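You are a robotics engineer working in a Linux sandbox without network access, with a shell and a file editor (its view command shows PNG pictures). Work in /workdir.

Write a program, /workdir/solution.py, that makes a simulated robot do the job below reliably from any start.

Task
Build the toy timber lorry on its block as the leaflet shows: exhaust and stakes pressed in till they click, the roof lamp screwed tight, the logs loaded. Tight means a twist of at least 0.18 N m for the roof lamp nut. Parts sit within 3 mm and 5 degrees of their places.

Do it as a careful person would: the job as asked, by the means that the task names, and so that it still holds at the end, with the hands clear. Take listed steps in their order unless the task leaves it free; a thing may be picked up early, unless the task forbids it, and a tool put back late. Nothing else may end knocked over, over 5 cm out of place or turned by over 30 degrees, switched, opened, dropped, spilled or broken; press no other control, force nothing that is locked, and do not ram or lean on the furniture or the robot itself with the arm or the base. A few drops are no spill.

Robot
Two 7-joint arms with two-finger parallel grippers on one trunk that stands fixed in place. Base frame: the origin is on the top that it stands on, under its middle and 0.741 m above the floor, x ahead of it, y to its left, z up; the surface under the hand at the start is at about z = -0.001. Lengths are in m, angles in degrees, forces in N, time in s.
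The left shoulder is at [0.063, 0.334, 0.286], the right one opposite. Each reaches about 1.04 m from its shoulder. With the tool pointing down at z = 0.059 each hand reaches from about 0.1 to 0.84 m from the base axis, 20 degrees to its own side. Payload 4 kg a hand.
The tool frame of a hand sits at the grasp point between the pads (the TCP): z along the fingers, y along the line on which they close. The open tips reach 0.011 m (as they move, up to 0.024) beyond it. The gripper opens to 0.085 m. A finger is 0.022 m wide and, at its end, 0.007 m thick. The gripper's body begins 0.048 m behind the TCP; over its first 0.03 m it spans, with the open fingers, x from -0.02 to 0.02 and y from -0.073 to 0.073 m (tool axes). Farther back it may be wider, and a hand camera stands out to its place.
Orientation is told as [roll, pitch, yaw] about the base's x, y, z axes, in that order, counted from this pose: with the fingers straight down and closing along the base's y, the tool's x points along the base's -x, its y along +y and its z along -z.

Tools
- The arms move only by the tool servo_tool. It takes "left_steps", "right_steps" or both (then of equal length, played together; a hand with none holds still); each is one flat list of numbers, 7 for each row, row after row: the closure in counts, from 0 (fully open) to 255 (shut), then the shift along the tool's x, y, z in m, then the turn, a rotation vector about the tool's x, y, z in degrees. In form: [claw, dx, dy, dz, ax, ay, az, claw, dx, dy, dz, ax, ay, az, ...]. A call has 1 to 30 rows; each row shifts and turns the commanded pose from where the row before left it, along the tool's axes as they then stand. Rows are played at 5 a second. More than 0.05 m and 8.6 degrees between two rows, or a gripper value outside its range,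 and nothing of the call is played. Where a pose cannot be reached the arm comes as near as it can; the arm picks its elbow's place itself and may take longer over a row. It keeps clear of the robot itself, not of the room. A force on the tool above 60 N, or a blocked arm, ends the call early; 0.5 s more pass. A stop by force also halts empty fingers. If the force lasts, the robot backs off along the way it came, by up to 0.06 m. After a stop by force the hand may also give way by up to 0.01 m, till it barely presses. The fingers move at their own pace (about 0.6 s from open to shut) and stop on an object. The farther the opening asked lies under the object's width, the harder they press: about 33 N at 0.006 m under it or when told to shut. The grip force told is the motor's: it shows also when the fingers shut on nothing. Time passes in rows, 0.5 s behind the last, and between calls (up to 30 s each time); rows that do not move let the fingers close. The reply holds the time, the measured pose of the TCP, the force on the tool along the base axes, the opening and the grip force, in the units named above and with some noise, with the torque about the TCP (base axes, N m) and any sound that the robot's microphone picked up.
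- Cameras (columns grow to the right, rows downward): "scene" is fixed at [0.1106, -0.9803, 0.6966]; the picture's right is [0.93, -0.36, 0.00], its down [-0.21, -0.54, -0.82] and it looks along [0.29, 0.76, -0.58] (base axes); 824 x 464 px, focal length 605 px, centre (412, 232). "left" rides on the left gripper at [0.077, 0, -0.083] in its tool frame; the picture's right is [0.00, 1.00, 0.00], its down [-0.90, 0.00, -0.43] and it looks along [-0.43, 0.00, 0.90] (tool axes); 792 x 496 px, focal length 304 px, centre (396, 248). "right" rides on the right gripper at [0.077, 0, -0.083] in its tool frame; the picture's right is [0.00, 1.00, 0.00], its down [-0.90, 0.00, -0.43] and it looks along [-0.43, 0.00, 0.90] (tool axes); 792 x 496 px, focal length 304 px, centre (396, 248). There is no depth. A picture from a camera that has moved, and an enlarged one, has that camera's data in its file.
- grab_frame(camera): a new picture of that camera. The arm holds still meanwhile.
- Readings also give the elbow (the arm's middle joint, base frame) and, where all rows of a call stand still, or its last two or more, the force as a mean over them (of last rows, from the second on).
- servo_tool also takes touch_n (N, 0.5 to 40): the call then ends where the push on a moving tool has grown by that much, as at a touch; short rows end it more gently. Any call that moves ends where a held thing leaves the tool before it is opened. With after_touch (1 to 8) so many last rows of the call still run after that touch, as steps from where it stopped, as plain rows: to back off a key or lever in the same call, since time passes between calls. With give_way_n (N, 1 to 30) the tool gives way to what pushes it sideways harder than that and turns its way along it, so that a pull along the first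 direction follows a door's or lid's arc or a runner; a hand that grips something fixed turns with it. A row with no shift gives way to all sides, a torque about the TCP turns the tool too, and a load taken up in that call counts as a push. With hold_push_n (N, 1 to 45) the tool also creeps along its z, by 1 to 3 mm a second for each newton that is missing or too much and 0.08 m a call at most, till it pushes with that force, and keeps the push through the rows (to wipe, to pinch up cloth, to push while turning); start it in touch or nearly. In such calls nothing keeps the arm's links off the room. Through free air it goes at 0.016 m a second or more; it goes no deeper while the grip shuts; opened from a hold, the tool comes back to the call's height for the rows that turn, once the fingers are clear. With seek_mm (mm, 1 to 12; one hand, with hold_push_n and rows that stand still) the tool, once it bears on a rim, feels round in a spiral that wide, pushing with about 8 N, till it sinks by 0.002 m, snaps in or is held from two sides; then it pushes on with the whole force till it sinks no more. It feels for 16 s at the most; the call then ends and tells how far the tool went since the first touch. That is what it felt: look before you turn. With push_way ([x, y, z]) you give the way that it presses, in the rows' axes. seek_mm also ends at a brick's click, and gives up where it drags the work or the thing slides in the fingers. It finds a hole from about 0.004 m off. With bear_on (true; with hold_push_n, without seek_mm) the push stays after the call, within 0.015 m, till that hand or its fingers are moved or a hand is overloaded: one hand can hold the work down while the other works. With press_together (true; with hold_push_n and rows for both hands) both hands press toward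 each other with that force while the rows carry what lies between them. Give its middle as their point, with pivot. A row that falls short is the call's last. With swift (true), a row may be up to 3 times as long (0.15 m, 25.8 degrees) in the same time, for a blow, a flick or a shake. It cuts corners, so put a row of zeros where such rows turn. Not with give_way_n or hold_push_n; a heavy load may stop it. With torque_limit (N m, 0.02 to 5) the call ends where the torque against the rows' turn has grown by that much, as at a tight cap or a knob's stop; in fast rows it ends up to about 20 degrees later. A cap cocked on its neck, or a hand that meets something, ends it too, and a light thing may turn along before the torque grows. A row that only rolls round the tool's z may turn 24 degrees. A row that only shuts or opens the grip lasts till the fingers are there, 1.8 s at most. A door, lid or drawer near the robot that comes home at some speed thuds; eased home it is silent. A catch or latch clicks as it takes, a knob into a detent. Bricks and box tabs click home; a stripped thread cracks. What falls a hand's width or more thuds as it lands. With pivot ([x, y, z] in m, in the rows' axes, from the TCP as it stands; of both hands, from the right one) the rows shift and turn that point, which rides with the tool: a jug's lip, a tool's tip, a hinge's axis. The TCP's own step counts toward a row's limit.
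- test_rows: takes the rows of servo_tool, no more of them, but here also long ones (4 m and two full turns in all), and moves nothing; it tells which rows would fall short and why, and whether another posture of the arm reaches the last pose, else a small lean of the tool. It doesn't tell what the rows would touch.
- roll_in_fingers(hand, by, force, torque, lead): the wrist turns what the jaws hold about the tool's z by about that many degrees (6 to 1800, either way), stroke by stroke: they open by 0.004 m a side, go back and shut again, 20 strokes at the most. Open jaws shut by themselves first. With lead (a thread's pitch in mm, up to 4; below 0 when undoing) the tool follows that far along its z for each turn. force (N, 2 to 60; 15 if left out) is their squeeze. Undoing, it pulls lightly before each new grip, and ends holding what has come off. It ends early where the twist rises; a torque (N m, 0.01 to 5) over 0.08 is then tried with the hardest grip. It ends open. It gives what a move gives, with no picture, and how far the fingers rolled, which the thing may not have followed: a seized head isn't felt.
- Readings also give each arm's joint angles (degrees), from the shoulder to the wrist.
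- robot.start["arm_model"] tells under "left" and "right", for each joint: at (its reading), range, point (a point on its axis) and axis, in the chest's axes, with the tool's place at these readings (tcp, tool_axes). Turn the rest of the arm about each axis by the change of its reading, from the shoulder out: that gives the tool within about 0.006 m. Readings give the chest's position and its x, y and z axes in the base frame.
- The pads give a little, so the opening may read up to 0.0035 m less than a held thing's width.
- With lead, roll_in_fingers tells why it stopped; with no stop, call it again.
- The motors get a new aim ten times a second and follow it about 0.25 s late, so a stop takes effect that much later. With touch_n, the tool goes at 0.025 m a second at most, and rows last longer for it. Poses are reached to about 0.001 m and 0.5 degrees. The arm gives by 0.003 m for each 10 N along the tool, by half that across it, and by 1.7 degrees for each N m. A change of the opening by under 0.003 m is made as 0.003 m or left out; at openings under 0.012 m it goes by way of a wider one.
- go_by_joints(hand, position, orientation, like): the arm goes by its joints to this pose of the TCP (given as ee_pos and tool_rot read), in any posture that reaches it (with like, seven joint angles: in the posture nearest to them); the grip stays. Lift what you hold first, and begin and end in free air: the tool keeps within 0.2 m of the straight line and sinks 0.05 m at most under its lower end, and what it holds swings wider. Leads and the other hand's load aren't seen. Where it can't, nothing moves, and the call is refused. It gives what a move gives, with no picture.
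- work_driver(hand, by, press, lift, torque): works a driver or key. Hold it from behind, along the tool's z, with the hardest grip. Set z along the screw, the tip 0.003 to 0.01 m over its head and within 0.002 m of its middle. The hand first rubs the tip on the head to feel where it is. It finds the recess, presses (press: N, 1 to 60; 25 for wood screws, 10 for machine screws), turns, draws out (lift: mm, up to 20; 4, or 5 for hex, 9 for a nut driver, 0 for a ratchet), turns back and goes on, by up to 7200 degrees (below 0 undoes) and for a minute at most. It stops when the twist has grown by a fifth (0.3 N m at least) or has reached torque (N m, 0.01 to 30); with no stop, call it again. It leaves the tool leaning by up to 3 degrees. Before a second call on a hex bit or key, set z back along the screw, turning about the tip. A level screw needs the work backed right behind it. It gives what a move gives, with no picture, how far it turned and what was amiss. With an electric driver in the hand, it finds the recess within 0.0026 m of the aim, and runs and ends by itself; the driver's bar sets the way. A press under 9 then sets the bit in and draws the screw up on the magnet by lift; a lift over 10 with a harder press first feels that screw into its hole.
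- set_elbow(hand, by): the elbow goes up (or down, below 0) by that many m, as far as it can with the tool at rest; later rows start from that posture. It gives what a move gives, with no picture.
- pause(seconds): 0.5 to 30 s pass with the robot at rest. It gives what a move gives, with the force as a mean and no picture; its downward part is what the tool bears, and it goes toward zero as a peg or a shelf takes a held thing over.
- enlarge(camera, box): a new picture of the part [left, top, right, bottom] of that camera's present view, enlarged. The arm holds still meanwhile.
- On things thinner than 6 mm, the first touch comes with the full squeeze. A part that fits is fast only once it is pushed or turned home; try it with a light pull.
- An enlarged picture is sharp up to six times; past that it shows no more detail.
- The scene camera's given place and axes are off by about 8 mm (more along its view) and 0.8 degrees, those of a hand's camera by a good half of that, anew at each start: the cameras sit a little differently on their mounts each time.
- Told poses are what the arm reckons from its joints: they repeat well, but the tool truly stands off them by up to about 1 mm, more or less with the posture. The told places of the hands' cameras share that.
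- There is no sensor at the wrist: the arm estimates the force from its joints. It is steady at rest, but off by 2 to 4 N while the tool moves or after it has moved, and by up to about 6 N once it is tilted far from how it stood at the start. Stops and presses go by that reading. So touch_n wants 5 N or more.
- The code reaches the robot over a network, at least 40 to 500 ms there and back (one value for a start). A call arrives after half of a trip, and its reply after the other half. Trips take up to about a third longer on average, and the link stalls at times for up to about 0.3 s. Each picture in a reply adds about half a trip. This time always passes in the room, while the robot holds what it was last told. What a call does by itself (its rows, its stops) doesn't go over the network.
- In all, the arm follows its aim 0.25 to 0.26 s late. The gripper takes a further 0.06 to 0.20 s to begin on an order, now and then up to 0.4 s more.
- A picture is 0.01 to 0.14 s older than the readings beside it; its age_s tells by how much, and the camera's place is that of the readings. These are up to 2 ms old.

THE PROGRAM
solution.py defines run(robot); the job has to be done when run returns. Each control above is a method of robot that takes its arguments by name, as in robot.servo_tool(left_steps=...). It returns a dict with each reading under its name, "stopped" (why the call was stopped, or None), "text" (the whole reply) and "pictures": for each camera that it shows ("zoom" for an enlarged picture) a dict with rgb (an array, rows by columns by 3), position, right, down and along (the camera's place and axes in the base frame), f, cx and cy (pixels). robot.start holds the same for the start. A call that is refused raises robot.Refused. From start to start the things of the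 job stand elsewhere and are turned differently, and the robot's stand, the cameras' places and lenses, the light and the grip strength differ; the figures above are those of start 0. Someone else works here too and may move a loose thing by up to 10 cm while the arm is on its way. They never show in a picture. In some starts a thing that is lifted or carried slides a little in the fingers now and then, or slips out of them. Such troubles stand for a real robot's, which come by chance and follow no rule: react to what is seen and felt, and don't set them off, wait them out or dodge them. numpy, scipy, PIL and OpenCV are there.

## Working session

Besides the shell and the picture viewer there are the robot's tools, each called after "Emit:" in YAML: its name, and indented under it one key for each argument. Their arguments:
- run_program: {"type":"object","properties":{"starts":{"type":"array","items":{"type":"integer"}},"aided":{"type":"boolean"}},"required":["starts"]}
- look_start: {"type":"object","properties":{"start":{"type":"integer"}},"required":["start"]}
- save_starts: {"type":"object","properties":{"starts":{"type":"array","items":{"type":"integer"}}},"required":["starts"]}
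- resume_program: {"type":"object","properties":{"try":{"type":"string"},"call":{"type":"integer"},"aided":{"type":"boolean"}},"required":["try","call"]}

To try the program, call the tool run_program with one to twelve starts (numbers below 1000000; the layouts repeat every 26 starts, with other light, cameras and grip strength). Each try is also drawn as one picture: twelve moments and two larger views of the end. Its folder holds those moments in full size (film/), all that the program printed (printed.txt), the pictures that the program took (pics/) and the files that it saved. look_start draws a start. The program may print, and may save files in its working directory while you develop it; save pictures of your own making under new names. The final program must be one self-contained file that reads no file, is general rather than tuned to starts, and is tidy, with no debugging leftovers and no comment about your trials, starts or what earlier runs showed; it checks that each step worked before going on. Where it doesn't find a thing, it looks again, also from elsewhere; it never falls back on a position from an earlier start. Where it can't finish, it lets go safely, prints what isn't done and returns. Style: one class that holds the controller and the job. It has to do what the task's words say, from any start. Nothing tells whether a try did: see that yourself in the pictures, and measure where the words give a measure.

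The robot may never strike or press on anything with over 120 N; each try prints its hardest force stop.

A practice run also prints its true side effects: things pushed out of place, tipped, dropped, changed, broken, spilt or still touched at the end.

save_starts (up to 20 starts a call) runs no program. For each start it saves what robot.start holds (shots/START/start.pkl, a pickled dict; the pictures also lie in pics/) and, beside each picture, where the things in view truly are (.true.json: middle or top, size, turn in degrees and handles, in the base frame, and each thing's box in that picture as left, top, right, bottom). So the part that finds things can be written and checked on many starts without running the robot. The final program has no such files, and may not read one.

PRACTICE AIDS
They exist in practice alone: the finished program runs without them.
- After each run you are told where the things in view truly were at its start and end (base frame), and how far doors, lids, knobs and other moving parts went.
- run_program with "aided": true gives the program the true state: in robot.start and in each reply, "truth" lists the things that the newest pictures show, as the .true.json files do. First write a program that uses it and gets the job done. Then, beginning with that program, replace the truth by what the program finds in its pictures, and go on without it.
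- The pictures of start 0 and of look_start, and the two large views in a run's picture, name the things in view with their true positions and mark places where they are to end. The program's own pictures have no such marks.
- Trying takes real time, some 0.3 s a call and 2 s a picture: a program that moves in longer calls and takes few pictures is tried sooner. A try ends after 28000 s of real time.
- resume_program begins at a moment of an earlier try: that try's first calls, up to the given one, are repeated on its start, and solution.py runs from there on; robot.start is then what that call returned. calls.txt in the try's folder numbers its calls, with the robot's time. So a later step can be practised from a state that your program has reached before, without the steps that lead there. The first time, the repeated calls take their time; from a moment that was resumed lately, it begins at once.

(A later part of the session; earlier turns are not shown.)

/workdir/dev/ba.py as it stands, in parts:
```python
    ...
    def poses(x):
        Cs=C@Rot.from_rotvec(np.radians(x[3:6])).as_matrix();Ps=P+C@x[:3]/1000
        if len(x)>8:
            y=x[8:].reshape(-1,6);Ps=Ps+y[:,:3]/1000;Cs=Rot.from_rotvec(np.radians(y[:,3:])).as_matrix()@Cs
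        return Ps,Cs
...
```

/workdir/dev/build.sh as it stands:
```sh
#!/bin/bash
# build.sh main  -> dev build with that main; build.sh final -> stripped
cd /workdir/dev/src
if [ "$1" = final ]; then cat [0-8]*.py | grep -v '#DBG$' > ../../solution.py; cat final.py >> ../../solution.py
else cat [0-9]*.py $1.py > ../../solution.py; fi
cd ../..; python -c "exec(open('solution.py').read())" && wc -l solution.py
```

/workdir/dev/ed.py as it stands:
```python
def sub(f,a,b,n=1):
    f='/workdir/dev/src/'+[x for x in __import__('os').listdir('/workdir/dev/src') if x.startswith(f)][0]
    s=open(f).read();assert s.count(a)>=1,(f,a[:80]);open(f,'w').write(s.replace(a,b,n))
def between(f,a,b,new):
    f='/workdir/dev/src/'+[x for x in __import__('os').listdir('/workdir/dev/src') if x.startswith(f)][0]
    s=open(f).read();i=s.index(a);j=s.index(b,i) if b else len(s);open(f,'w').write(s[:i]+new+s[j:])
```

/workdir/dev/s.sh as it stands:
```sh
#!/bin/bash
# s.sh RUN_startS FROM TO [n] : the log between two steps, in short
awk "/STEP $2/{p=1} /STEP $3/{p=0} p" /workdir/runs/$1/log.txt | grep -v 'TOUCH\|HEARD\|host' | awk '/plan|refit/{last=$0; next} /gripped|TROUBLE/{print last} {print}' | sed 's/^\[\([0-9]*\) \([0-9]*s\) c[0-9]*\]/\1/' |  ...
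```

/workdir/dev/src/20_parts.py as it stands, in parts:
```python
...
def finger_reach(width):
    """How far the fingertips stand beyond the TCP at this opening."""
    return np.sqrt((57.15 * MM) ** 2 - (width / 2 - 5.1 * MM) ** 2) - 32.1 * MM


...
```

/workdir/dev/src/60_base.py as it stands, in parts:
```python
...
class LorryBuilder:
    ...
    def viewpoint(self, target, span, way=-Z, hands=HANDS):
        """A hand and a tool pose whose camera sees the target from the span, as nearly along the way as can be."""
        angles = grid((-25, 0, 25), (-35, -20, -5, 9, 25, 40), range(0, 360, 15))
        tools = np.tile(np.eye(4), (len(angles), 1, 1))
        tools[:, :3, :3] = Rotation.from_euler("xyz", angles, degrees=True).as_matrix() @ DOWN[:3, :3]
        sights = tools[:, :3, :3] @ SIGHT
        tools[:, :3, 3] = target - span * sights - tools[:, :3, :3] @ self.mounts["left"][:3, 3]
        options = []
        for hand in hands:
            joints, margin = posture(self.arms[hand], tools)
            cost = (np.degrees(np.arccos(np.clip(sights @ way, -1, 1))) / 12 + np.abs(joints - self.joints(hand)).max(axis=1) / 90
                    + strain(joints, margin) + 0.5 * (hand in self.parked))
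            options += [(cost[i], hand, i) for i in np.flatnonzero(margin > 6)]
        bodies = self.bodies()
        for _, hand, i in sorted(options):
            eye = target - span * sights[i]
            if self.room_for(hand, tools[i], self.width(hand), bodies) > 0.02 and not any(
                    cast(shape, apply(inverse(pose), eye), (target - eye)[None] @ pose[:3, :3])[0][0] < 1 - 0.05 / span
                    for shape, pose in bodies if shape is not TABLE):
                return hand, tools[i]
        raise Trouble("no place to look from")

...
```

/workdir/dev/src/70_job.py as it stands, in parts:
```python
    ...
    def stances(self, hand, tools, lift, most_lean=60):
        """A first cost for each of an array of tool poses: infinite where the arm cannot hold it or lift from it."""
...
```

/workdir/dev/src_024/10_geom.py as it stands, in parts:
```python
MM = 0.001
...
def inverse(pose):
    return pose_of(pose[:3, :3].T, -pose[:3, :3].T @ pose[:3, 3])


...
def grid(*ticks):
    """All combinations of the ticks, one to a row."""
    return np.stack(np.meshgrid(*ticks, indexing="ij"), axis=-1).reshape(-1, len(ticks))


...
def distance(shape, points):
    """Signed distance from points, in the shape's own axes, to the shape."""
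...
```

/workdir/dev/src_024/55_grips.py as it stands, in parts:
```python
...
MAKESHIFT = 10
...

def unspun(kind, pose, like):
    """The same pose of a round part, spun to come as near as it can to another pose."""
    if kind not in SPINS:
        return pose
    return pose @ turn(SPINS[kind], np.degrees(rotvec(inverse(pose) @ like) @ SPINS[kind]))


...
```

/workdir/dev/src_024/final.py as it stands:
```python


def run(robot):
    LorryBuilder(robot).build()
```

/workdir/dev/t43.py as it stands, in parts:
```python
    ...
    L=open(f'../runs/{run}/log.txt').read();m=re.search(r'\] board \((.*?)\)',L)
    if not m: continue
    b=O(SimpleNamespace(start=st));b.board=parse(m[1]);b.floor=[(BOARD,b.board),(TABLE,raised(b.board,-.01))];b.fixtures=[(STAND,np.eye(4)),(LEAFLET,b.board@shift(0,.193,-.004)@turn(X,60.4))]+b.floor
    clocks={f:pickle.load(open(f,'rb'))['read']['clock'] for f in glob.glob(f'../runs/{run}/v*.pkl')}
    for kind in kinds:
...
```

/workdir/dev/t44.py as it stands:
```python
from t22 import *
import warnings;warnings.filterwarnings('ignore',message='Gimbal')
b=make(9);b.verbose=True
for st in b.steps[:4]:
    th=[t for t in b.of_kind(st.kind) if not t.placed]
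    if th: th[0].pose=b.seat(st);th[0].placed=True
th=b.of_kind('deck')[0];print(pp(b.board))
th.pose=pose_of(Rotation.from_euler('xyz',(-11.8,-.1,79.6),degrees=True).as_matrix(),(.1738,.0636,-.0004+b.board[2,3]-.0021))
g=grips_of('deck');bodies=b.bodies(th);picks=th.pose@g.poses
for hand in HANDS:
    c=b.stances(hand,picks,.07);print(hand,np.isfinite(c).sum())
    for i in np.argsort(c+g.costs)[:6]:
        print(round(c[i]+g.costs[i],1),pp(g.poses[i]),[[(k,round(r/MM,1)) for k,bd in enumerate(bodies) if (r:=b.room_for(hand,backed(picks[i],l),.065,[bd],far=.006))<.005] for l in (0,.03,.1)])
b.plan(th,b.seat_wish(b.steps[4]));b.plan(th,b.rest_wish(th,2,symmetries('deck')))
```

```bash
cd /workdir/dev; ./s.sh 027_start35 deck exhaust 60; cat t22.py; cat t36.py
```

```text
204 === STEP deck [0.    0.    0.052]
223 plan deck right 18.5 grip (27.0 0.0 24.3 | 180.0 0.0 0.0) pick (177.4 90.3 23.8 | 180.0 0.0 79.6) put (445.7 -17.2 26.5 | 180.0 0.0 -100.5) 72
227 gripped deck width 34.3 of 58.0 off (3.4 2.0 -8.2 | -0.0 0.5 0.2) 30.0
223 plan deck right 18.5 grip (27.0 0.0 24.3 | 180.0 0.0 0.0) pick (177.4 90.3 23.8 | 180.0 0.0 79.6) put (445.7 -17.2 26.5 | 180.0 0.0 -100.5) 72
229 TROUBLE the fingers have not got the deck 
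244 plan deck right 20.6 grip (27.0 0.0 24.3 | 180.0 0.0 0.0) pick (168.6 93.0 23.0 | 180.0 0.0 79.6) put (445.7 -17.2 26.5 | 180.0 0.0 -100.5) 72
248 gripped deck width 7.9 of 58.0 off (3.8 -0.9 -6.5 | -0.0 0.4 -0.3) 31.0
244 plan deck right 20.6 grip (27.0 0.0 24.3 | 180.0 0.0 0.0) pick (168.6 93.0 23.0 | 180.0 0.0 79.6) put (445.7 -17.2 26.5 | 180.0 0.0 -100.5) 72
250 TROUBLE the fingers have not got the deck 
264 drag deck right (169.3 67.3 29.6 | 180.0 0.0 -10.7) [-0.983  0.185  0.   ]
276   down (0.1 -0.4 0.5 | 0.2 0.2 0.1) [1.0, 1.1, -0.9]
293 plan deck right 2.7 grip (21.0 0.0 22.3 | 180.0 0.0 0.0) pick (143.4 94.6 15.6 | -180.0 -0.0 83.6) put (352.0 105.0 77.3 | 179.7 -0.3 79.4) 72
297 gripped deck width 58.1 of 58.0 off (0.4 -0.3 -0.1 | -0.1 0.1 0.1) 30.8
302 in hand deck (-0.3 -0.0 -0.0 | 0.1 0.0 -0.0) 0.95
302 lorry (1.2 -0.5 -0.4 | -0.0 0.2 0.1) 0.80
306 in hand deck (0.0 -0.0 -0.0 | 0.0 0.0 -0.0) 0.97
306 lorry (-0.1 -0.0 0.0 | 0.0 0.1 0.0) 0.81
310   down (0.5 0.8 -1.2 | -0.2 0.0 -0.1) [0.5, -0.1, 0.2]
312 in hand deck (0.0 0.0 -0.1 | 0.1 -0.0 0.0) 0.88
317 SITS deck (0.8 -0.5 1.4 | 0.5 -0.0 0.2) 0.96
# offline planning on true layouts
from lib import *
class Off(LorryBuilder):
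    def log(s,*a):
        if s.verbose: print('   ',*a)
def make(s):
    st=pickle.load(open(f'/workdir/shots/{s}/start.pkl','rb'));R=SimpleNamespace(start=st);b=Off(R);b.verbose=False;T=shot_truth(s);b.board=true_board(T)
    b.floor=[(BOARD,b.board),(TABLE,raised(b.board,-.01))];b.fixtures=[(STAND,np.eye(4)),(LEAFLET,b.board@shift(0,.193,-.004)@turn(X,60.4))]+b.floor
    for t in T:
        if t['name'] in NAMES:
            k,P=truth_pose(t)
            if k not in('nut','wheel set') and 5<t['tilt']<40 and k!='log': pass
            b.things.append(SimpleNamespace(kind=k,shape=SHAPES[k],pose=P,placed=k=='block',clear=True,tries=0,t=t))
    if not b.of_kind('exhaust'): b.things.append(SimpleNamespace(kind='exhaust',shape=SHAPES['exhaust'],pose=b.board@SOCKETS['exhaust'][0],placed=False,t={'tilt':0}))
    return b
if __name__=='__main__':
  for s in map(int,sys.argv[1:]):
    b=make(s);out=[];t0=time.time()
    for step in b.steps:
        loose=sorted([t for t in b.of_kind(step.kind) if not t.placed],key=lambda t:offset(t.pose,b.seat(step))[0])
        if not loose:
            out.append(step.kind[:3]+'?');th=SimpleNamespace(kind=step.kind,shape=SHAPES[step.kind]);b.things.append(th)
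        else:
            for th in loose:
                p=b.plan(th,b.seat_wish(step))
                if p: break
            if p: out.append('%s%s%.0f'%(step.kind[:3],p.hand[0].upper(),p.cost))
            else:
                th=loose[0];p=b.plan(th,b.rest_wish(th,2,symmetries(th.kind)[::9]));out.append('%s**%s(t%d)'%(step.kind[:3],p and round(p.cost),th.t['tilt']))
        th.pose=b.seat(step);th.placed=True
    print(s,'%.0fs'%(time.time()-t0),' '.join(out),flush=True)
from t22 import *
import warnings;warnings.filterwarnings('ignore',message='Gimbal')
rng=np.random.default_rng(int(sys.argv[1]))
for s in map(int,sys.argv[2:]):
    b=make(s);out=[];t0=time.time()
    for step in b.steps:
        loose=[t for t in b.of_kind(step.kind) if not t.placed]
        if not loose: th=SimpleNamespace(kind=step.kind,shape=SHAPES[step.kind]);b.things.append(th)
        else:
            th=loose[0];p0=th.pose[:3,3].copy()
            if th.kind in ('underframe','exhaust','stake','cab','bonnet','nut'):
              for k in range(200):
                face=rng.choice(list(RESTS[th.kind])[1:]);u=rng.uniform(0,1);xy=p0*u+b.seat(step)[:3,3]*(1-u)+rng.normal(0,.03,3);xy[2]=b.board[2,3]
                th.pose=shift(*xy)@turn(Z,rng.uniform(0,360))@resting(th.shape,FACES[face])
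                pts=apply(th.pose,skin_of(th.kind))
                if np.abs(top_of(b.bodies(th),pts)-xy[2]).max()<1e-3: break
              t=time.time();p=b.plan(th,b.seat_wish(step));o='%s f%d k%d at %s '%(th.kind,face,k,(th.pose[:2,3]*1e3).round())
              lean=lambda T:round(np.degrees(np.arccos(np.clip(-T[2,2],-1,1))))
              if p: o+='direct %.0f lean %d %d'%(p.cost,lean(p.tool),lean(p.goal@p.grip))
              else:
                for n in range(4):
                    th.tries+=1
                    p=b.plan(th,b.rest_wish(th,2,symmetries(th.kind)[::9]))
                    if not p: o+='STUCK';break
                    o+='restage %.0f lean %d %d up %.0f %s %s, '%(p.cost,lean(p.tool),lean(p.goal@p.grip),p.goal[2,2],p.hand[0],(p.goal[:2,3]*1e3).round());th.pose=p.goal
                    p=b.plan(th,b.seat_wish(step))
                    if p: o+='direct %.0f lean %d %d'%(p.cost,lean(p.tool),lean(p.goal@p.grip));break
              print(s,o,'%.0fs'%(time.time()-t),flush=True)
        th.pose=b.seat(step);th.placed=True
```

```bash
cd /workdir/dev; cp -r src src_027; PYTHONPATH=. python - <<'E'
from ed import *
sub('55','''def unspun(kind''','''def holds(thing, tools, width):
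    """Whether both pads get a good hold of the part, at each of an array of tool poses."""
    pads = grid((-8 * MM, 0, 8 * MM), (-width / 2, width / 2), [finger_reach(width) - 4.5 * MM], [1])
    points = (pads @ (inverse(thing.pose) @ tools).transpose(0, 2, 1))[..., :3]
    return distance(thing.shape, points.reshape(-1, 3)).reshape(-1, 3, 2).min(axis=1).max(axis=1) < 1.5 * MM


def unspun(kind''')
sub('70','''        options = []
        for hand in hands:
            pick_costs = self.stances(hand, picks, 0.07) + detour + MAKESHIFT * (np.arange(len(poses)) >= len(spins))
''','''        options, askew = [], np.arange(len(poses)) >= len(spins)
        for hand in hands:
            pick_costs = self.stances(hand, picks, 0.07) + detour + MAKESHIFT * askew
''')
sub('70','''                continue
            pick, i, opening =''','''                continue
            pick_costs[askew & ~holds(thing, picks[g], width)] = np.inf
            pick, i, opening =''')
E
./build.sh main; time python t44.py
```

```text
2112 solution.py
[362.1  83.7   3. ] [   0.    0. -100.]
left 2
20.0 [52.5  0.  21.6] [180.  15. 180.] [[(3, np.float64(0.9))], [], []]
21.5 [98.8  0.  24.1] [180.  30. 180.] [[(3, np.float64(2.6))], [], []]
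inf [103.    0.   25.8] [180.  15. 180.] [[], [], []]
inf [87.5  0.  21.6] [180.  15. 180.] [[(3, np.float64(1.0))], [], []]
inf [95.8  0.  21.8] [180. -15.   0.] [[(3, np.float64(1.1))], [], []]
inf [88.1 -0.  19.7] [180. -15.   0.] [[(2, np.float64(3.7)), (3, np.float64(-0.9))], [], []]
right 20
10.6 [-16.8   0.   20.1] [180.  30.   0.] [[(2, np.float64(3.1)), (3, np.float64(-1.5))], [], []]
11.2 [-15.8   0.   21.9] [180.  30.   0.] [[(2, np.float64(4.8)), (3, np.float64(0.2))], [], []]
12.1 [-23.8  -0.   24.1] [180.  30.   0.] [[(3, np.float64(2.4))], [], []]
12.7 [-22.8  -0.   25.9] [180.  30.   0.] [[(3, np.float64(4.1))], [], []]
18.6 [-51.8   0.   20.1] [180.  30.   0.] [[(2, np.float64(3.1)), (3, np.float64(-1.6))], [], []]
19.2 [-50.8   0.   21.9] [180.  30.   0.] [[(2, np.float64(4.8)), (3, np.float64(0.1))], [], []]
    plan deck NONE
    plan deck right 20.3 grip [-22.8  -0.   25.9] [180.  30.   0.] pick [164.5  42.1  25.8] [166.5  29.2  72.9] put [450.4  -9.   28.9] [-180.   30.   80.] 72
real	0m1.697s
user	0m1.939s
sys	0m0.060s
```

Emit:
run_program:
  starts: [31,35,28,30,32,34,36,37,38,39,40,41]

```text
start 31: the program ran to its end; ended at 1526 s after 615 calls; force stops 0; side effects: none; picture: runs/028_start31/film.png
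truly, at the start (base frame, m): building block middle [0.313, 0.008, 0.029], turned -90.0 degrees; lorry underframe middle [0.454, 0.102, 0.059], turned 102.0 degrees; lorry wheel set middle [0.064, 0.228, 0.023], turned 144.0 degrees; lorry wheel set middle [0.35, 0.196, 0.033], turned 153.0 degrees; lorry wheel set middle [0.2, 0.435, 0.028], turned 154.0 degrees; lorry deck middle [0.146, -0.12, 0.017], turned 91.0 degrees; lorry bonnet middle [0.352, 0.394, 0.024], turned 124.0 degrees; lorry cab middle [0.599, 0.278, 0.027], turned 151.0 degrees; toy log middle [0.346, -0.37, 0.018], turned 57.0 degrees; toy log middle [0.467, -0.22, 0.018], turned 74.0 degrees; roof lamp nut middle [0.285, 0.44, 0.017], turned 23.0 degrees; yellow log stake middle [0.232, -0.177, 0.037], turned -90.0 degrees; yellow log stake middle [0.232, -0.221, 0.037], turned -90.0 degrees; yellow log stake middle [0.232, -0.265, 0.037], turned -90.0 degrees; yellow log stake middle [0.232, -0.309, 0.037], turned -90.0 degrees; exhaust stack middle [0.45, 0.308, 0.05], turned -90.0 degrees
truly, at the end (base frame, m): building block middle [0.313, 0.008, 0.029], turned -90.0 degrees; lorry underframe middle [0.313, 0.009, 0.089], turned -90.0 degrees; lorry wheel set middle [0.312, -0.022, 0.054], turned 90.0 degrees; lorry wheel set middle [0.314, 0.08, 0.054], turned 90.0 degrees; lorry wheel set middle [0.313, -0.073, 0.055], turned -90.0 degrees; lorry deck middle [0.142, -0.12, 0.016], turned 90.0 degrees; lorry bonnet middle [0.352, 0.394, 0.024], turned 124.0 degrees; lorry cab middle [0.599, 0.278, 0.027], turned 151.0 degrees; toy log middle [0.167, -0.371, 0.018], turned 91.0 degrees; toy log middle [0.346, -0.37, 0.018], turned 57.0 degrees; toy log middle [0.467, -0.22, 0.018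], turned 74.0 degrees; roof lamp nut middle [0.285, 0.44, 0.017], turned 23.0 degrees; yellow log stake middle [0.232, -0.177, 0.037], turned -90.0 degrees; yellow log stake middle [0.232, -0.221, 0.037], turned -90.0 degrees; yellow log stake middle [0.232, -0.265, 0.037], turned -90.0 degrees; yellow log stake middle [0.232, -0.309, 0.037], turned -90.0 degrees
Not done: deck, exhaust, bonnet, cab, nut, stake, stake, stake, stake, log, log, log

start 35: the program ran to its end; ended at 1313 s after 689 calls; force stops 0; side effects: none; picture: runs/028_start35/film.png
truly, at the start (base frame, m): building block middle [0.349, 0.085, 0.022], turned -100.0 degrees; lorry underframe middle [0.444, 0.001, 0.052], turned -104.0 degrees; lorry wheel set middle [0.485, 0.153, 0.026], turned 84.0 degrees; lorry wheel set middle [0.661, 0.384, 0.016], turned -132.0 degrees; lorry wheel set middle [0.236, 0.451, 0.021], turned 82.0 degrees; lorry deck middle [0.171, 0.063, 0.009], turned -100.0 degrees; lorry bonnet middle [0.461, 0.444, 0.017], turned -68.0 degrees; lorry cab middle [0.44, 0.328, 0.03], turned -39.0 degrees; toy log middle [0.106, -0.129, 0.001], turned 70.0 degrees; toy log middle [0.252, -0.305, 0.011], turned 57.0 degrees; toy log middle [0.372, -0.208, 0.011], turned -106.0 degrees; roof lamp nut middle [0.482, 0.241, 0.015], turned -7.0 degrees; yellow log stake middle [0.237, -0.082, 0.03], turned -100.0 degrees; yellow log stake middle [0.229, -0.125, 0.03], turned -100.0 degrees; yellow log stake middle [0.221, -0.169, 0.03], turned -100.0 degrees; yellow log stake middle [0.213, -0.212, 0.03], turned -100.0 degrees
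truly, at the end (base frame, m): building block middle [0.349, 0.085, 0.022], turned -100.0 degrees; lorry underframe middle [0.349, 0.085, 0.082], turned -101.0 degrees; lorry wheel set middle [0.362, 0.156, 0.048], turned 80.0 degrees; lorry wheel set middle [0.333, 0.004, 0.048], turned 80.0 degrees; lorry wheel set middle [0.344, 0.055, 0.048], turned 80.0 degrees; lorry deck middle [0.349, 0.085, 0.065], turned -101.0 degrees; lorry bonnet middle [0.367, 0.18, 0.081], turned -101.0 degrees; lorry cab middle [0.357, 0.13, 0.094], turned -98.0 degrees; toy log middle [0.33, 0.031, 0.075], turned -101.0 degrees; toy log middle [0.338, 0.028, 0.089], turned 79.0 degrees; toy log middle [0.347, 0.027, 0.075], turned -101.0 degrees; roof lamp nut middle [0.358, 0.134, 0.133], turned 140.0 degrees; yellow log stake middle [0.368, 0.061, 0.082], turned -123.0 degrees; yellow log stake middle [0.323, 0.07, 0.082], turned -1.0 degrees; yellow log stake middle [0.354, -0.011, 0.082], turned -40.0 degrees; yellow log stake middle [0.309, -0.003, 0.082], turned -48.0 degrees
The lorry is built and loaded.

start 28: the program ran to its end; ended at 1545 s after 703 calls; force stops 0; side effects: none; picture: runs/028_start28/film.png
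truly, at the start (base frame, m): building block middle [0.329, -0.007, 0.023], turned -92.0 degrees; lorry underframe middle [0.434, -0.012, 0.053], turned 82.0 degrees; lorry wheel set middle [0.371, 0.177, 0.027], turned -50.0 degrees; lorry wheel set middle [0.412, 0.382, 0.027], turned -86.0 degrees; lorry wheel set middle [0.208, 0.341, 0.027], turned -174.0 degrees; lorry deck middle [0.222, -0.004, 0.014], turned -92.0 degrees; lorry bonnet middle [0.161, 0.169, 0.013], turned 12.0 degrees; lorry cab middle [0.476, 0.215, 0.031], turned -73.0 degrees; toy log middle [0.378, -0.381, 0.012], turned -33.0 degrees; toy log middle [0.122, -0.049, 0.002], turned 52.0 degrees; toy log middle [0.499, -0.291, 0.012], turned -130.0 degrees; roof lamp nut middle [0.267, 0.382, 0.016], turned -30.0 degrees; yellow log stake middle [0.244, -0.19, 0.031], turned -92.0 degrees; yellow log stake middle [0.243, -0.234, 0.031], turned -92.0 degrees; yellow log stake middle [0.242, -0.277, 0.031], turned -92.0 degrees; yellow log stake middle [0.24, -0.321, 0.031], turned -92.0 degrees
truly, at the end (base frame, m): building block middle [0.33, -0.007, 0.023], turned -92.0 degrees; lorry underframe middle [0.33, -0.008, 0.083], turned -91.0 degrees; lorry wheel set middle [0.332, 0.065, 0.049], turned -91.0 degrees; lorry wheel set middle [0.328, -0.09, 0.049], turned -91.0 degrees; lorry wheel set middle [0.329, -0.038, 0.049], turned -91.0 degrees; lorry deck middle [0.33, -0.008, 0.066], turned -91.0 degrees; lorry bonnet middle [0.332, 0.089, 0.082], turned -91.0 degrees; lorry cab middle [0.331, 0.038, 0.095], turned -91.0 degrees; toy log middle [0.328, -0.065, 0.09], turned 88.0 degrees; toy log middle [0.337, -0.064, 0.076], turned 88.0 degrees; toy log middle [0.32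, -0.064, 0.076], turned -92.0 degrees; roof lamp nut middle [0.331, 0.042, 0.134], turned 90.0 degrees; yellow log stake middle [0.352, -0.028, 0.083], turned 180.0 degrees; yellow log stake middle [0.306, -0.027, 0.083], turned -101.0 degrees; yellow log stake middle [0.351, -0.102, 0.083], turned 158.0 degrees; yellow log stake middle [0.305, -0.101, 0.083], turned -71.0 degrees
The lorry is built and loaded.

start 30: the program ran to its end; ended at 1220 s after 629 calls; force stops 0; side effects: none; picture: runs/028_start30/film.png
truly, at the start (base frame, m): building block middle [0.351, -0.181, 0.024], turned -75.0 degrees; lorry underframe middle [0.467, -0.151, 0.054], turned -75.0 degrees; lorry wheel set middle [0.15, -0.094, 0.023], turned -80.0 degrees; lorry wheel set middle [0.164, 0.043, 0.023], turned -73.0 degrees; lorry wheel set middle [0.261, 0.233, 0.023], turned 81.0 degrees; lorry deck middle [0.193, -0.281, 0.013], turned -100.0 degrees; lorry bonnet middle [0.38, 0.196, 0.019], turned -140.0 degrees; lorry cab middle [0.125, 0.212, 0.028], turned -79.0 degrees; toy log middle [0.368, -0.588, 0.013], turned -111.0 degrees; toy log middle [0.242, -0.481, 0.003], turned 90.0 degrees; toy log middle [0.475, -0.51, 0.013], turned -13.0 degrees; roof lamp nut middle [0.424, 0.031, 0.017], turned -162.0 degrees; yellow log stake middle [0.321, -0.381, 0.032], turned -75.0 degrees; yellow log stake middle [0.332, -0.423, 0.032], turned -75.0 degrees; yellow log stake middle [0.343, -0.466, 0.032], turned -75.0 degrees; yellow log stake middle [0.355, -0.508, 0.032], turned -75.0 degrees
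truly, at the end (base frame, m): building block middle [0.351, -0.181, 0.024], turned -75.0 degrees; lorry underframe middle [0.351, -0.181, 0.084], turned -75.0 degrees; lorry wheel set middle [0.333, -0.112, 0.05], turned -75.0 degrees; lorry wheel set middle [0.36, -0.21, 0.05], turned -75.0 degrees; lorry wheel set middle [0.374, -0.26, 0.05], turned 105.0 degrees; lorry deck middle [0.351, -0.181, 0.067], turned -75.0 degrees; lorry bonnet middle [0.327, -0.088, 0.083], turned -75.0 degrees; lorry cab middle [0.34, -0.137, 0.096], turned -75.0 degrees; toy log middle [0.366, -0.236, 0.091], turned -75.0 degrees; toy log middle [0.374, -0.234, 0.077], turned -75.0 degrees; toy log middle [0.358, -0.238, 0.077], turned -75.0 degrees; roof lamp nut middle [0.338, -0.133, 0.135], turned 104.0 degrees; yellow log stake middle [0.379, -0.195, 0.084], turned -106.0 degrees; yellow log stake middle [0.334, -0.206, 0.084], turned -13.0 degrees; yellow log stake middle [0.398, -0.266, 0.084], turned -106.0 degrees; yellow log stake middle [0.353, -0.278, 0.084], turned -84.0 degrees
The lorry is built and loaded.

start 32: the program ran to its end; ended at 1484 s after 772 calls; force stops 0; side effects: none; picture: runs/028_start32/film.png
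truly, at the start (base frame, m): building block middle [0.28, -0.163, 0.025], turned -73.0 degrees; lorry underframe middle [0.394, -0.127, 0.055], turned -73.0 degrees; lorry wheel set middle [0.182, 0.184, 0.028], turned 151.0 degrees; lorry wheel set middle [0.216, 0.102, 0.028], turned -70.0 degrees; lorry wheel set middle [0.038, 0.186, 0.023], turned -101.0 degrees; lorry deck middle [0.15, -0.266, 0.015], turned 100.0 degrees; lorry bonnet middle [0.31, 0.04, 0.019], turned -7.0 degrees; lorry cab middle [0.434, 0.165, 0.022], turned 114.0 degrees; toy log middle [0.37, -0.533, 0.013], turned -10.0 degrees; toy log middle [0.254, -0.571, 0.013], turned -90.0 degrees; toy log middle [0.482, -0.377, 0.014], turned 97.0 degrees; roof lamp nut middle [0.382, 0.192, 0.01], turned -84.0 degrees; yellow log stake middle [0.258, -0.364, 0.032], turned -73.0 degrees; yellow log stake middle [0.272, -0.406, 0.032], turned -73.0 degrees; yellow log stake middle [0.285, -0.448, 0.032], turned -73.0 degrees; yellow log stake middle [0.298, -0.49, 0.032], turned -73.0 degrees
truly, at the end (base frame, m): building block middle [0.28, -0.163, 0.025], turned -73.0 degrees; lorry underframe middle [0.281, -0.164, 0.085], turned -72.0 degrees; lorry wheel set middle [0.29, -0.193, 0.05], turned 108.0 degrees; lorry wheel set middle [0.258, -0.095, 0.05], turned -72.0 degrees; lorry wheel set middle [0.306, -0.242, 0.05], turned -72.0 degrees; lorry deck middle [0.28, -0.164, 0.068], turned -72.0 degrees; lorry bonnet middle [0.251, -0.073, 0.083], turned -72.0 degrees; lorry cab middle [0.267, -0.121, 0.096], turned -72.0 degrees; toy log middle [0.29, -0.221, 0.077], turned -72.0 degrees; toy log middle [0.298, -0.219, 0.091], turned 108.0 degrees; toy log middle [0.306,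 -0.216, 0.077], turned 108.0 degrees; roof lamp nut middle [0.265, -0.116, 0.135], turned 23.0 degrees; yellow log stake middle [0.308, -0.176, 0.084], turned -173.0 degrees; yellow log stake middle [0.264, -0.19, 0.084], turned -85.0 degrees; yellow log stake middle [0.331, -0.247, 0.084], turned -32.0 degrees; yellow log stake middle [0.287, -0.261, 0.084], turned -23.0 degrees
The lorry is built and loaded.

start 34: the program ran to its end; ended at 1438 s after 668 calls; force stops 0; side effects: none; picture: runs/028_start34/film.png
truly, at the start (base frame, m): building block middle [0.358, 0.108, 0.026], turned -100.0 degrees; lorry underframe middle [0.477, 0.12, 0.056], turned -98.0 degrees; lorry wheel set middle [0.298, 0.586, 0.024], turned 14.0 degrees; lorry wheel set middle [0.313, 0.374, 0.029], turned -23.0 degrees; lorry wheel set middle [0.442, 0.345, 0.029], turned 175.0 degrees; lorry deck middle [0.199, 0.124, 0.016], turned -67.0 degrees; lorry bonnet middle [0.613, 0.462, 0.015], turned 25.0 degrees; lorry cab middle [0.505, 0.488, 0.033], turned 126.0 degrees; toy log middle [0.258, -0.226, 0.014], turned -8.0 degrees; toy log middle [0.372, -0.117, 0.014], turned -98.0 degrees; toy log middle [0.47, -0.204, 0.014], turned 56.0 degrees; roof lamp nut middle [0.389, 0.397, 0.018], turned 106.0 degrees; yellow log stake middle [0.253, -0.035, 0.033], turned -98.0 degrees; yellow log stake middle [0.247, -0.078, 0.033], turned -98.0 degrees; yellow log stake middle [0.241, -0.122, 0.033], turned -98.0 degrees; yellow log stake middle [0.235, -0.166, 0.033], turned -98.0 degrees
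truly, at the end (base frame, m): building block middle [0.359, 0.108, 0.026], turned -100.0 degrees; lorry underframe middle [0.358, 0.107, 0.086], turned -100.0 degrees; lorry wheel set middle [0.343, 0.026, 0.051], turned -100.0 degrees; lorry wheel set middle [0.352, 0.078, 0.051], turned -100.0 degrees; lorry wheel set middle [0.37, 0.179, 0.051], turned 80.0 degrees; lorry deck middle [0.358, 0.107, 0.068], turned -100.0 degrees; lorry bonnet middle [0.375, 0.202, 0.084], turned -100.0 degrees; lorry cab middle [0.366, 0.152, 0.097], turned -100.0 degrees; toy log middle [0.349, 0.051, 0.092], turned -100.0 degrees; toy log middle [0.357, 0.05, 0.078], turned 81.0 degrees; toy log middle [0.34, 0.052, 0.078], turned 80.0 degrees; roof lamp nut middle [0.367, 0.157, 0.136], turned 124.0 degrees; yellow log stake middle [0.377, 0.084, 0.085], turned 160.0 degrees; yellow log stake middle [0.332, 0.091, 0.085], turned -145.0 degrees; yellow log stake middle [0.365, 0.011, 0.085], turned -8.0 degrees; yellow log stake middle [0.319, 0.018, 0.085], turned -48.0 degrees
The lorry is built and loaded.

start 36: the program ran to its end; ended at 1518 s after 756 calls; force stops 0; side effects: none; picture: runs/028_start36/film.png
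truly, at the start (base frame, m): building block middle [0.325, -0.176, 0.029], turned -83.0 degrees; lorry underframe middle [0.474, -0.103, 0.059], turned 98.0 degrees; lorry wheel set middle [0.247, 0.031, 0.033], turned -111.0 degrees; lorry wheel set middle [0.032, 0.07, 0.023], turned -132.0 degrees; lorry wheel set middle [0.293, 0.246, 0.027], turned -32.0 degrees; lorry deck middle [0.218, -0.189, 0.02], turned -83.0 degrees; lorry bonnet middle [0.135, -0.109, 0.019], turned 51.0 degrees; lorry cab middle [0.561, 0.145, 0.027], turned -3.0 degrees; toy log middle [0.484, -0.496, 0.018], turned -13.0 degrees; toy log middle [0.37, -0.552, 0.018], turned 160.0 degrees; roof lamp nut middle [0.501, 0.235, 0.012], turned 0.0 degrees; yellow log stake middle [0.268, -0.369, 0.037], turned -83.0 degrees; yellow log stake middle [0.273, -0.413, 0.037], turned -83.0 degrees; yellow log stake middle [0.279, -0.456, 0.037], turned -83.0 degrees; yellow log stake middle [0.284, -0.5, 0.037], turned -83.0 degrees; exhaust stack middle [0.423, 0.139, 0.05], turned -83.0 degrees
truly, at the end (base frame, m): building block middle [0.325, -0.176, 0.029], turned -83.0 degrees; lorry underframe middle [0.325, -0.176, 0.089], turned -83.0 degrees; lorry wheel set middle [0.315, -0.104, 0.054], turned 99.0 degrees; lorry wheel set middle [0.328, -0.206, 0.054], turned 98.0 degrees; lorry wheel set middle [0.336, -0.257, 0.054], turned 98.0 degrees; lorry deck middle [0.324, -0.176, 0.072], turned -83.0 degrees; lorry bonnet middle [0.312, -0.08, 0.088], turned -83.0 degrees; lorry cab middle [0.319, -0.13, 0.101], turned -83.0 degrees; toy log middle [0.34, -0.231, 0.082], turned -82.0 degrees; toy log middle [0.324, -0.233, 0.082], turned 98.0 degrees; toy log middle [0.332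, -0.232, 0.096], turned -82.0 degrees; roof lamp nut middle [0.318, -0.126, 0.14], turned -91.0 degrees; yellow log stake middle [0.35, -0.192, 0.089], turned 118.0 degrees; yellow log stake middle [0.304, -0.198, 0.089], turned -102.0 degrees; yellow log stake middle [0.359, -0.266, 0.089], turned -62.0 degrees; yellow log stake middle [0.313, -0.272, 0.089], turned -94.0 degrees
The lorry is built and loaded.

start 37: the program ran to its end; ended at 1522 s after 723 calls; force stops 0; side effects: none; picture: runs/028_start37/film.png
truly, at the start (base frame, m): building block middle [0.344, -0.025, 0.028], turned -83.0 degrees; lorry underframe middle [0.454, -0.103, 0.058], turned 96.0 degrees; lorry wheel set middle [0.226, 0.143, 0.031], turned -82.0 degrees; lorry wheel set middle [0.228, 0.394, 0.027], turned 128.0 degrees; lorry wheel set middle [0.083, 0.165, 0.022], turned 152.0 degrees; lorry deck middle [0.209, -0.08, 0.019], turned 99.0 degrees; lorry bonnet middle [0.433, 0.143, 0.023], turned 36.0 degrees; lorry cab middle [0.323, 0.189, 0.036], turned -40.0 degrees; toy log middle [0.31, -0.416, 0.017], turned -21.0 degrees; toy log middle [0.172, -0.35, 0.007], turned 95.0 degrees; toy log middle [0.48, -0.316, 0.018], turned 118.0 degrees; roof lamp nut middle [0.354, 0.342, 0.021], turned -59.0 degrees; yellow log stake middle [0.277, -0.227, 0.036], turned -82.0 degrees; yellow log stake middle [0.283, -0.27, 0.036], turned -82.0 degrees; yellow log stake middle [0.289, -0.314, 0.036], turned -82.0 degrees; yellow log stake middle [0.295, -0.357, 0.036], turned -82.0 degrees
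truly, at the end (base frame, m): building block middle [0.344, -0.025, 0.028], turned -83.0 degrees; lorry underframe middle [0.344, -0.025, 0.088], turned -83.0 degrees; lorry wheel set middle [0.336, 0.047, 0.053], turned 97.0 degrees; lorry wheel set middle [0.353, -0.107, 0.053], turned -83.0 degrees; lorry wheel set middle [0.348, -0.055, 0.053], turned 97.0 degrees; lorry deck middle [0.344, -0.026, 0.071], turned -83.0 degrees; lorry bonnet middle [0.333, 0.07, 0.086], turned -83.0 degrees; lorry cab middle [0.339, 0.02, 0.099], turned -83.0 degrees; toy log middle [0.343, -0.083, 0.081], turned 96.0 degrees; toy log middle [0.351, -0.081, 0.095], turned 97.0 degrees; toy log middle [0.36, -0.082, 0.081], turned 97.0 degrees; roof lamp nut middle [0.338, 0.024, 0.138], turned -79.0 degrees; yellow log stake middle [0.37, -0.043, 0.087], turned 56.0 degrees; yellow log stake middle [0.324, -0.048, 0.087], turned -47.0 degrees; yellow log stake middle [0.378, -0.116, 0.087], turned -56.0 degrees; yellow log stake middle [0.332, -0.122, 0.088], turned -73.0 degrees
The lorry is built and loaded.

start 38: the program ran to its end; ended at 1449 s after 705 calls; force stops 0; side effects: none; picture: runs/028_start38/film.png
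truly, at the start (base frame, m): building block middle [0.344, -0.009, 0.028], turned 83.0 degrees; lorry underframe middle [0.483, 0.088, 0.058], turned -104.0 degrees; lorry wheel set middle [0.295, 0.205, 0.032], turned -179.0 degrees; lorry wheel set middle [0.144, 0.253, 0.022], turned -140.0 degrees; lorry wheel set middle [0.421, 0.305, 0.032], turned 33.0 degrees; lorry deck middle [0.167, -0.048, 0.015], turned -106.0 degrees; lorry bonnet middle [0.168, 0.115, 0.013], turned -90.0 degrees; lorry cab middle [0.257, 0.482, 0.026], turned 110.0 degrees; toy log middle [0.392, -0.227, 0.018], turned 70.0 degrees; toy log middle [0.512, -0.213, 0.017], turned -84.0 degrees; roof lamp nut middle [0.584, 0.314, 0.011], turned -173.0 degrees; yellow log stake middle [0.275, -0.167, 0.036], turned -90.0 degrees; yellow log stake middle [0.275, -0.211, 0.036], turned -90.0 degrees; yellow log stake middle [0.275, -0.255, 0.036], turned -90.0 degrees; exhaust stack middle [0.488, 0.319, 0.049], turned -90.0 degrees; timber lorry leaflet middle [0.65, 0.025, 0.131], turned -88.0 degrees
truly, at the end (base frame, m): building block middle [0.344, -0.009, 0.028], turned 83.0 degrees; lorry underframe middle [0.344, -0.01, 0.088], turned 83.0 degrees; lorry wheel set middle [0.335, -0.081, 0.053], turned -97.0 degrees; lorry wheel set middle [0.353, 0.072, 0.053], turned 84.0 degrees; lorry wheel set middle [0.347, 0.02, 0.053], turned 83.0 degrees; lorry deck middle [0.344, -0.009, 0.071], turned 83.0 degrees; lorry bonnet middle [0.332, -0.105, 0.086], turned 83.0 degrees; lorry cab middle [0.339, -0.054, 0.099], turned 83.0 degrees; toy log middle [0.343, 0.049, 0.081], turned 83.0 degrees; toy log middle [0.36, 0.046, 0.081], turned 82.0 degrees; toy log middle [0.352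, 0.047, 0.094], turned -97.0 degrees; roof lamp nut middle [0.338, -0.059, 0.138], turned 73.0 degrees; yellow log stake middle [0.324, 0.013, 0.087], turned 163.0 degrees; yellow log stake middle [0.37, 0.008, 0.087], turned 154.0 degrees; yellow log stake middle [0.334, 0.087, 0.087], turned 33.0 degrees; yellow log stake middle [0.379, 0.081, 0.087], turned -107.0 degrees
The lorry is built and loaded.

start 39: the program ran to its end; ended at 1525 s after 704 calls; force stops 0; side effects: none; picture: runs/028_start39/film.png
truly, at the start (base frame, m): building block middle [0.33, -0.088, 0.025], turned -82.0 degrees; lorry underframe middle [0.449, -0.072, 0.055], turned -82.0 degrees; lorry wheel set middle [0.13, -0.075, 0.018], turned -80.0 degrees; lorry wheel set middle [0.314, 0.324, 0.024], turned -178.0 degrees; lorry deck middle [0.224, -0.103, 0.016], turned -82.0 degrees; lorry bonnet middle [0.474, 0.31, 0.016], turned 59.0 degrees; lorry cab middle [0.359, 0.172, 0.032], turned 180.0 degrees; toy log middle [0.235, -0.43, 0.013], turned -61.0 degrees; toy log middle [0.187, -0.269, 0.011], turned -169.0 degrees; toy log middle [0.394, -0.428, 0.013], turned 53.0 degrees; roof lamp nut middle [0.311, 0.094, 0.017], turned -21.0 degrees; yellow log stake middle [0.276, -0.282, 0.032], turned -82.0 degrees; yellow log stake middle [0.282, -0.326, 0.032], turned -82.0 degrees; yellow log stake middle [0.288, -0.37, 0.032], turned -82.0 degrees; yellow log stake middle [0.294, -0.413, 0.032], turned -82.0 degrees; exhaust stack middle [0.426, 0.227, 0.045], turned -82.0 degrees
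truly, at the end (base frame, m): building block middle [0.33, -0.089, 0.025], turned -82.0 degrees; lorry underframe middle [0.33, -0.089, 0.085], turned -83.0 degrees; lorry wheel set middle [0.32, -0.018, 0.05], turned -83.0 degrees; lorry wheel set middle [0.34, -0.17, 0.05], turned 98.0 degrees; lorry wheel set middle [0.333, -0.119, 0.05], turned 98.0 degrees; lorry deck middle [0.329, -0.089, 0.068], turned -83.0 degrees; lorry bonnet middle [0.317, 0.007, 0.083], turned -83.0 degrees; lorry cab middle [0.324, -0.044, 0.096], turned -83.0 degrees; toy log middle [0.337, -0.145, 0.091], turned 98.0 degrees; toy log middle [0.345, -0.143, 0.077], turned 98.0 degrees; toy log middle [0.328, -0.147, 0.077], turned -83.0 degrees; roof lamp nut middle [0.323, -0.039, 0.135], turned -78.0 degrees; yellow log stake middle [0.355, -0.106, 0.084], turned -4.0 degrees; yellow log stake middle [0.309, -0.112, 0.084], turned 131.0 degrees; yellow log stake middle [0.364, -0.179, 0.084], turned -51.0 degrees; yellow log stake middle [0.319, -0.185, 0.084], turned -134.0 degrees
The lorry is built and loaded.

start 40: the program ran to its end; ended at 1679 s after 710 calls; force stops 0; side effects: none; picture: runs/028_start40/film.png
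truly, at the start (base frame, m): building block middle [0.353, -0.103, 0.023], turned -82.0 degrees; lorry underframe middle [0.458, -0.069, 0.053], turned 97.0 degrees; lorry wheel set middle [0.201, 0.298, 0.021], turned -14.0 degrees; lorry wheel set middle [0.135, 0.185, 0.021], turned -107.0 degrees; lorry wheel set middle [0.301, 0.3, 0.021], turned 39.0 degrees; lorry deck middle [0.247, -0.118, 0.014], turned -82.0 degrees; lorry bonnet middle [0.384, 0.215, 0.017], turned 32.0 degrees; lorry cab middle [0.452, 0.263, 0.03], turned -84.0 degrees; toy log middle [0.205, -0.41, 0.002], turned -73.0 degrees; toy log middle [0.389, -0.452, 0.011], turned 85.0 degrees; toy log middle [0.27, -0.437, 0.011], turned -62.0 degrees; roof lamp nut middle [0.305, 0.168, 0.015], turned 0.0 degrees; yellow log stake middle [0.299, -0.297, 0.03], turned -82.0 degrees; yellow log stake middle [0.305, -0.341, 0.03], turned -82.0 degrees; yellow log stake middle [0.311, -0.384, 0.03], turned -82.0 degrees; yellow log stake middle [0.317, -0.428, 0.03], turned -82.0 degrees
truly, at the end (base frame, m): building block middle [0.353, -0.103, 0.023], turned -82.0 degrees; lorry underframe middle [0.354, -0.104, 0.083], turned -82.0 degrees; lorry wheel set middle [0.365, -0.185, 0.048], turned 98.0 degrees; lorry wheel set middle [0.344, -0.033, 0.048], turned 98.0 degrees; lorry wheel set middle [0.358, -0.133, 0.048], turned 98.0 degrees; lorry deck middle [0.354, -0.104, 0.066], turned -82.0 degrees; lorry bonnet middle [0.341, -0.008, 0.081], turned -82.0 degrees; lorry cab middle [0.347, -0.059, 0.094], turned -82.0 degrees; toy log middle [0.369, -0.16, 0.075], turned -82.0 degrees; toy log middle [0.352, -0.161, 0.075], turned 98.0 degrees; toy log middle [0.361, -0.16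, 0.089], turned 98.0 degrees; roof lamp nut middle [0.347, -0.054, 0.133], turned 151.0 degrees; yellow log stake middle [0.379, -0.12, 0.082], turned -75.0 degrees; yellow log stake middle [0.334, -0.127, 0.082], turned 148.0 degrees; yellow log stake middle [0.389, -0.194, 0.082], turned -142.0 degrees; yellow log stake middle [0.343, -0.2, 0.082], turned -71.0 degrees
The lorry is built and loaded.

start 41: the program ran to its end; ended at 1469 s after 658 calls; force stops 0; side effects: none; picture: runs/028_start41/film.png
truly, at the start (base frame, m): building block middle [0.323, 0.039, 0.023], turned -84.0 degrees; lorry underframe middle [0.442, 0.052, 0.053], turned -84.0 degrees; lorry wheel set middle [0.223, 0.218, 0.026], turned -84.0 degrees; lorry wheel set middle [0.12, 0.209, 0.017], turned 19.0 degrees; lorry wheel set middle [0.191, 0.46, 0.022], turned 120.0 degrees; lorry deck middle [0.149, 0.014, 0.012], turned -118.0 degrees; lorry bonnet middle [0.341, 0.276, 0.018], turned 105.0 degrees; lorry cab middle [0.386, 0.431, 0.031], turned -6.0 degrees; toy log middle [0.475, -0.131, 0.012], turned 137.0 degrees; toy log middle [0.204, -0.178, 0.012], turned 95.0 degrees; toy log middle [0.53, -0.241, 0.012], turned -41.0 degrees; roof lamp nut middle [0.455, 0.253, 0.016], turned 6.0 degrees; yellow log stake middle [0.263, -0.153, 0.031], turned -84.0 degrees; yellow log stake middle [0.268, -0.197, 0.031], turned -84.0 degrees; yellow log stake middle [0.273, -0.241, 0.031], turned -84.0 degrees; yellow log stake middle [0.277, -0.285, 0.031], turned -84.0 degrees
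truly, at the end (base frame, m): building block middle [0.323, 0.039, 0.023], turned -84.0 degrees; lorry underframe middle [0.322, 0.039, 0.083], turned -84.0 degrees; lorry wheel set middle [0.315, 0.11, 0.048], turned -84.0 degrees; lorry wheel set middle [0.325, 0.009, 0.048], turned 96.0 degrees; lorry wheel set middle [0.33, -0.043, 0.048], turned -84.0 degrees; lorry deck middle [0.322, 0.038, 0.066], turned -84.0 degrees; lorry bonnet middle [0.312, 0.134, 0.081], turned -84.0 degrees; lorry cab middle [0.318, 0.084, 0.094], turned -84.0 degrees; toy log middle [0.337, -0.017, 0.076], turned 96.0 degrees; toy log middle [0.32, -0.019, 0.076], turned 96.0 degrees; toy log middle [0.328, -0.018, 0.09], turned -84.0 degrees; roof lamp nut middle [0.317, 0.088, 0.133], turned 86.0 degrees; yellow log stake middle [0.347, 0.021, 0.082], turned 146.0 degrees; yellow log stake middle [0.301, 0.016, 0.082], turned 6.0 degrees; yellow log stake middle [0.355, -0.053, 0.082], turned -80.0 degrees; yellow log stake middle [0.309, -0.057, 0.082], turned -42.0 degrees
The lorry is built and loaded.
```

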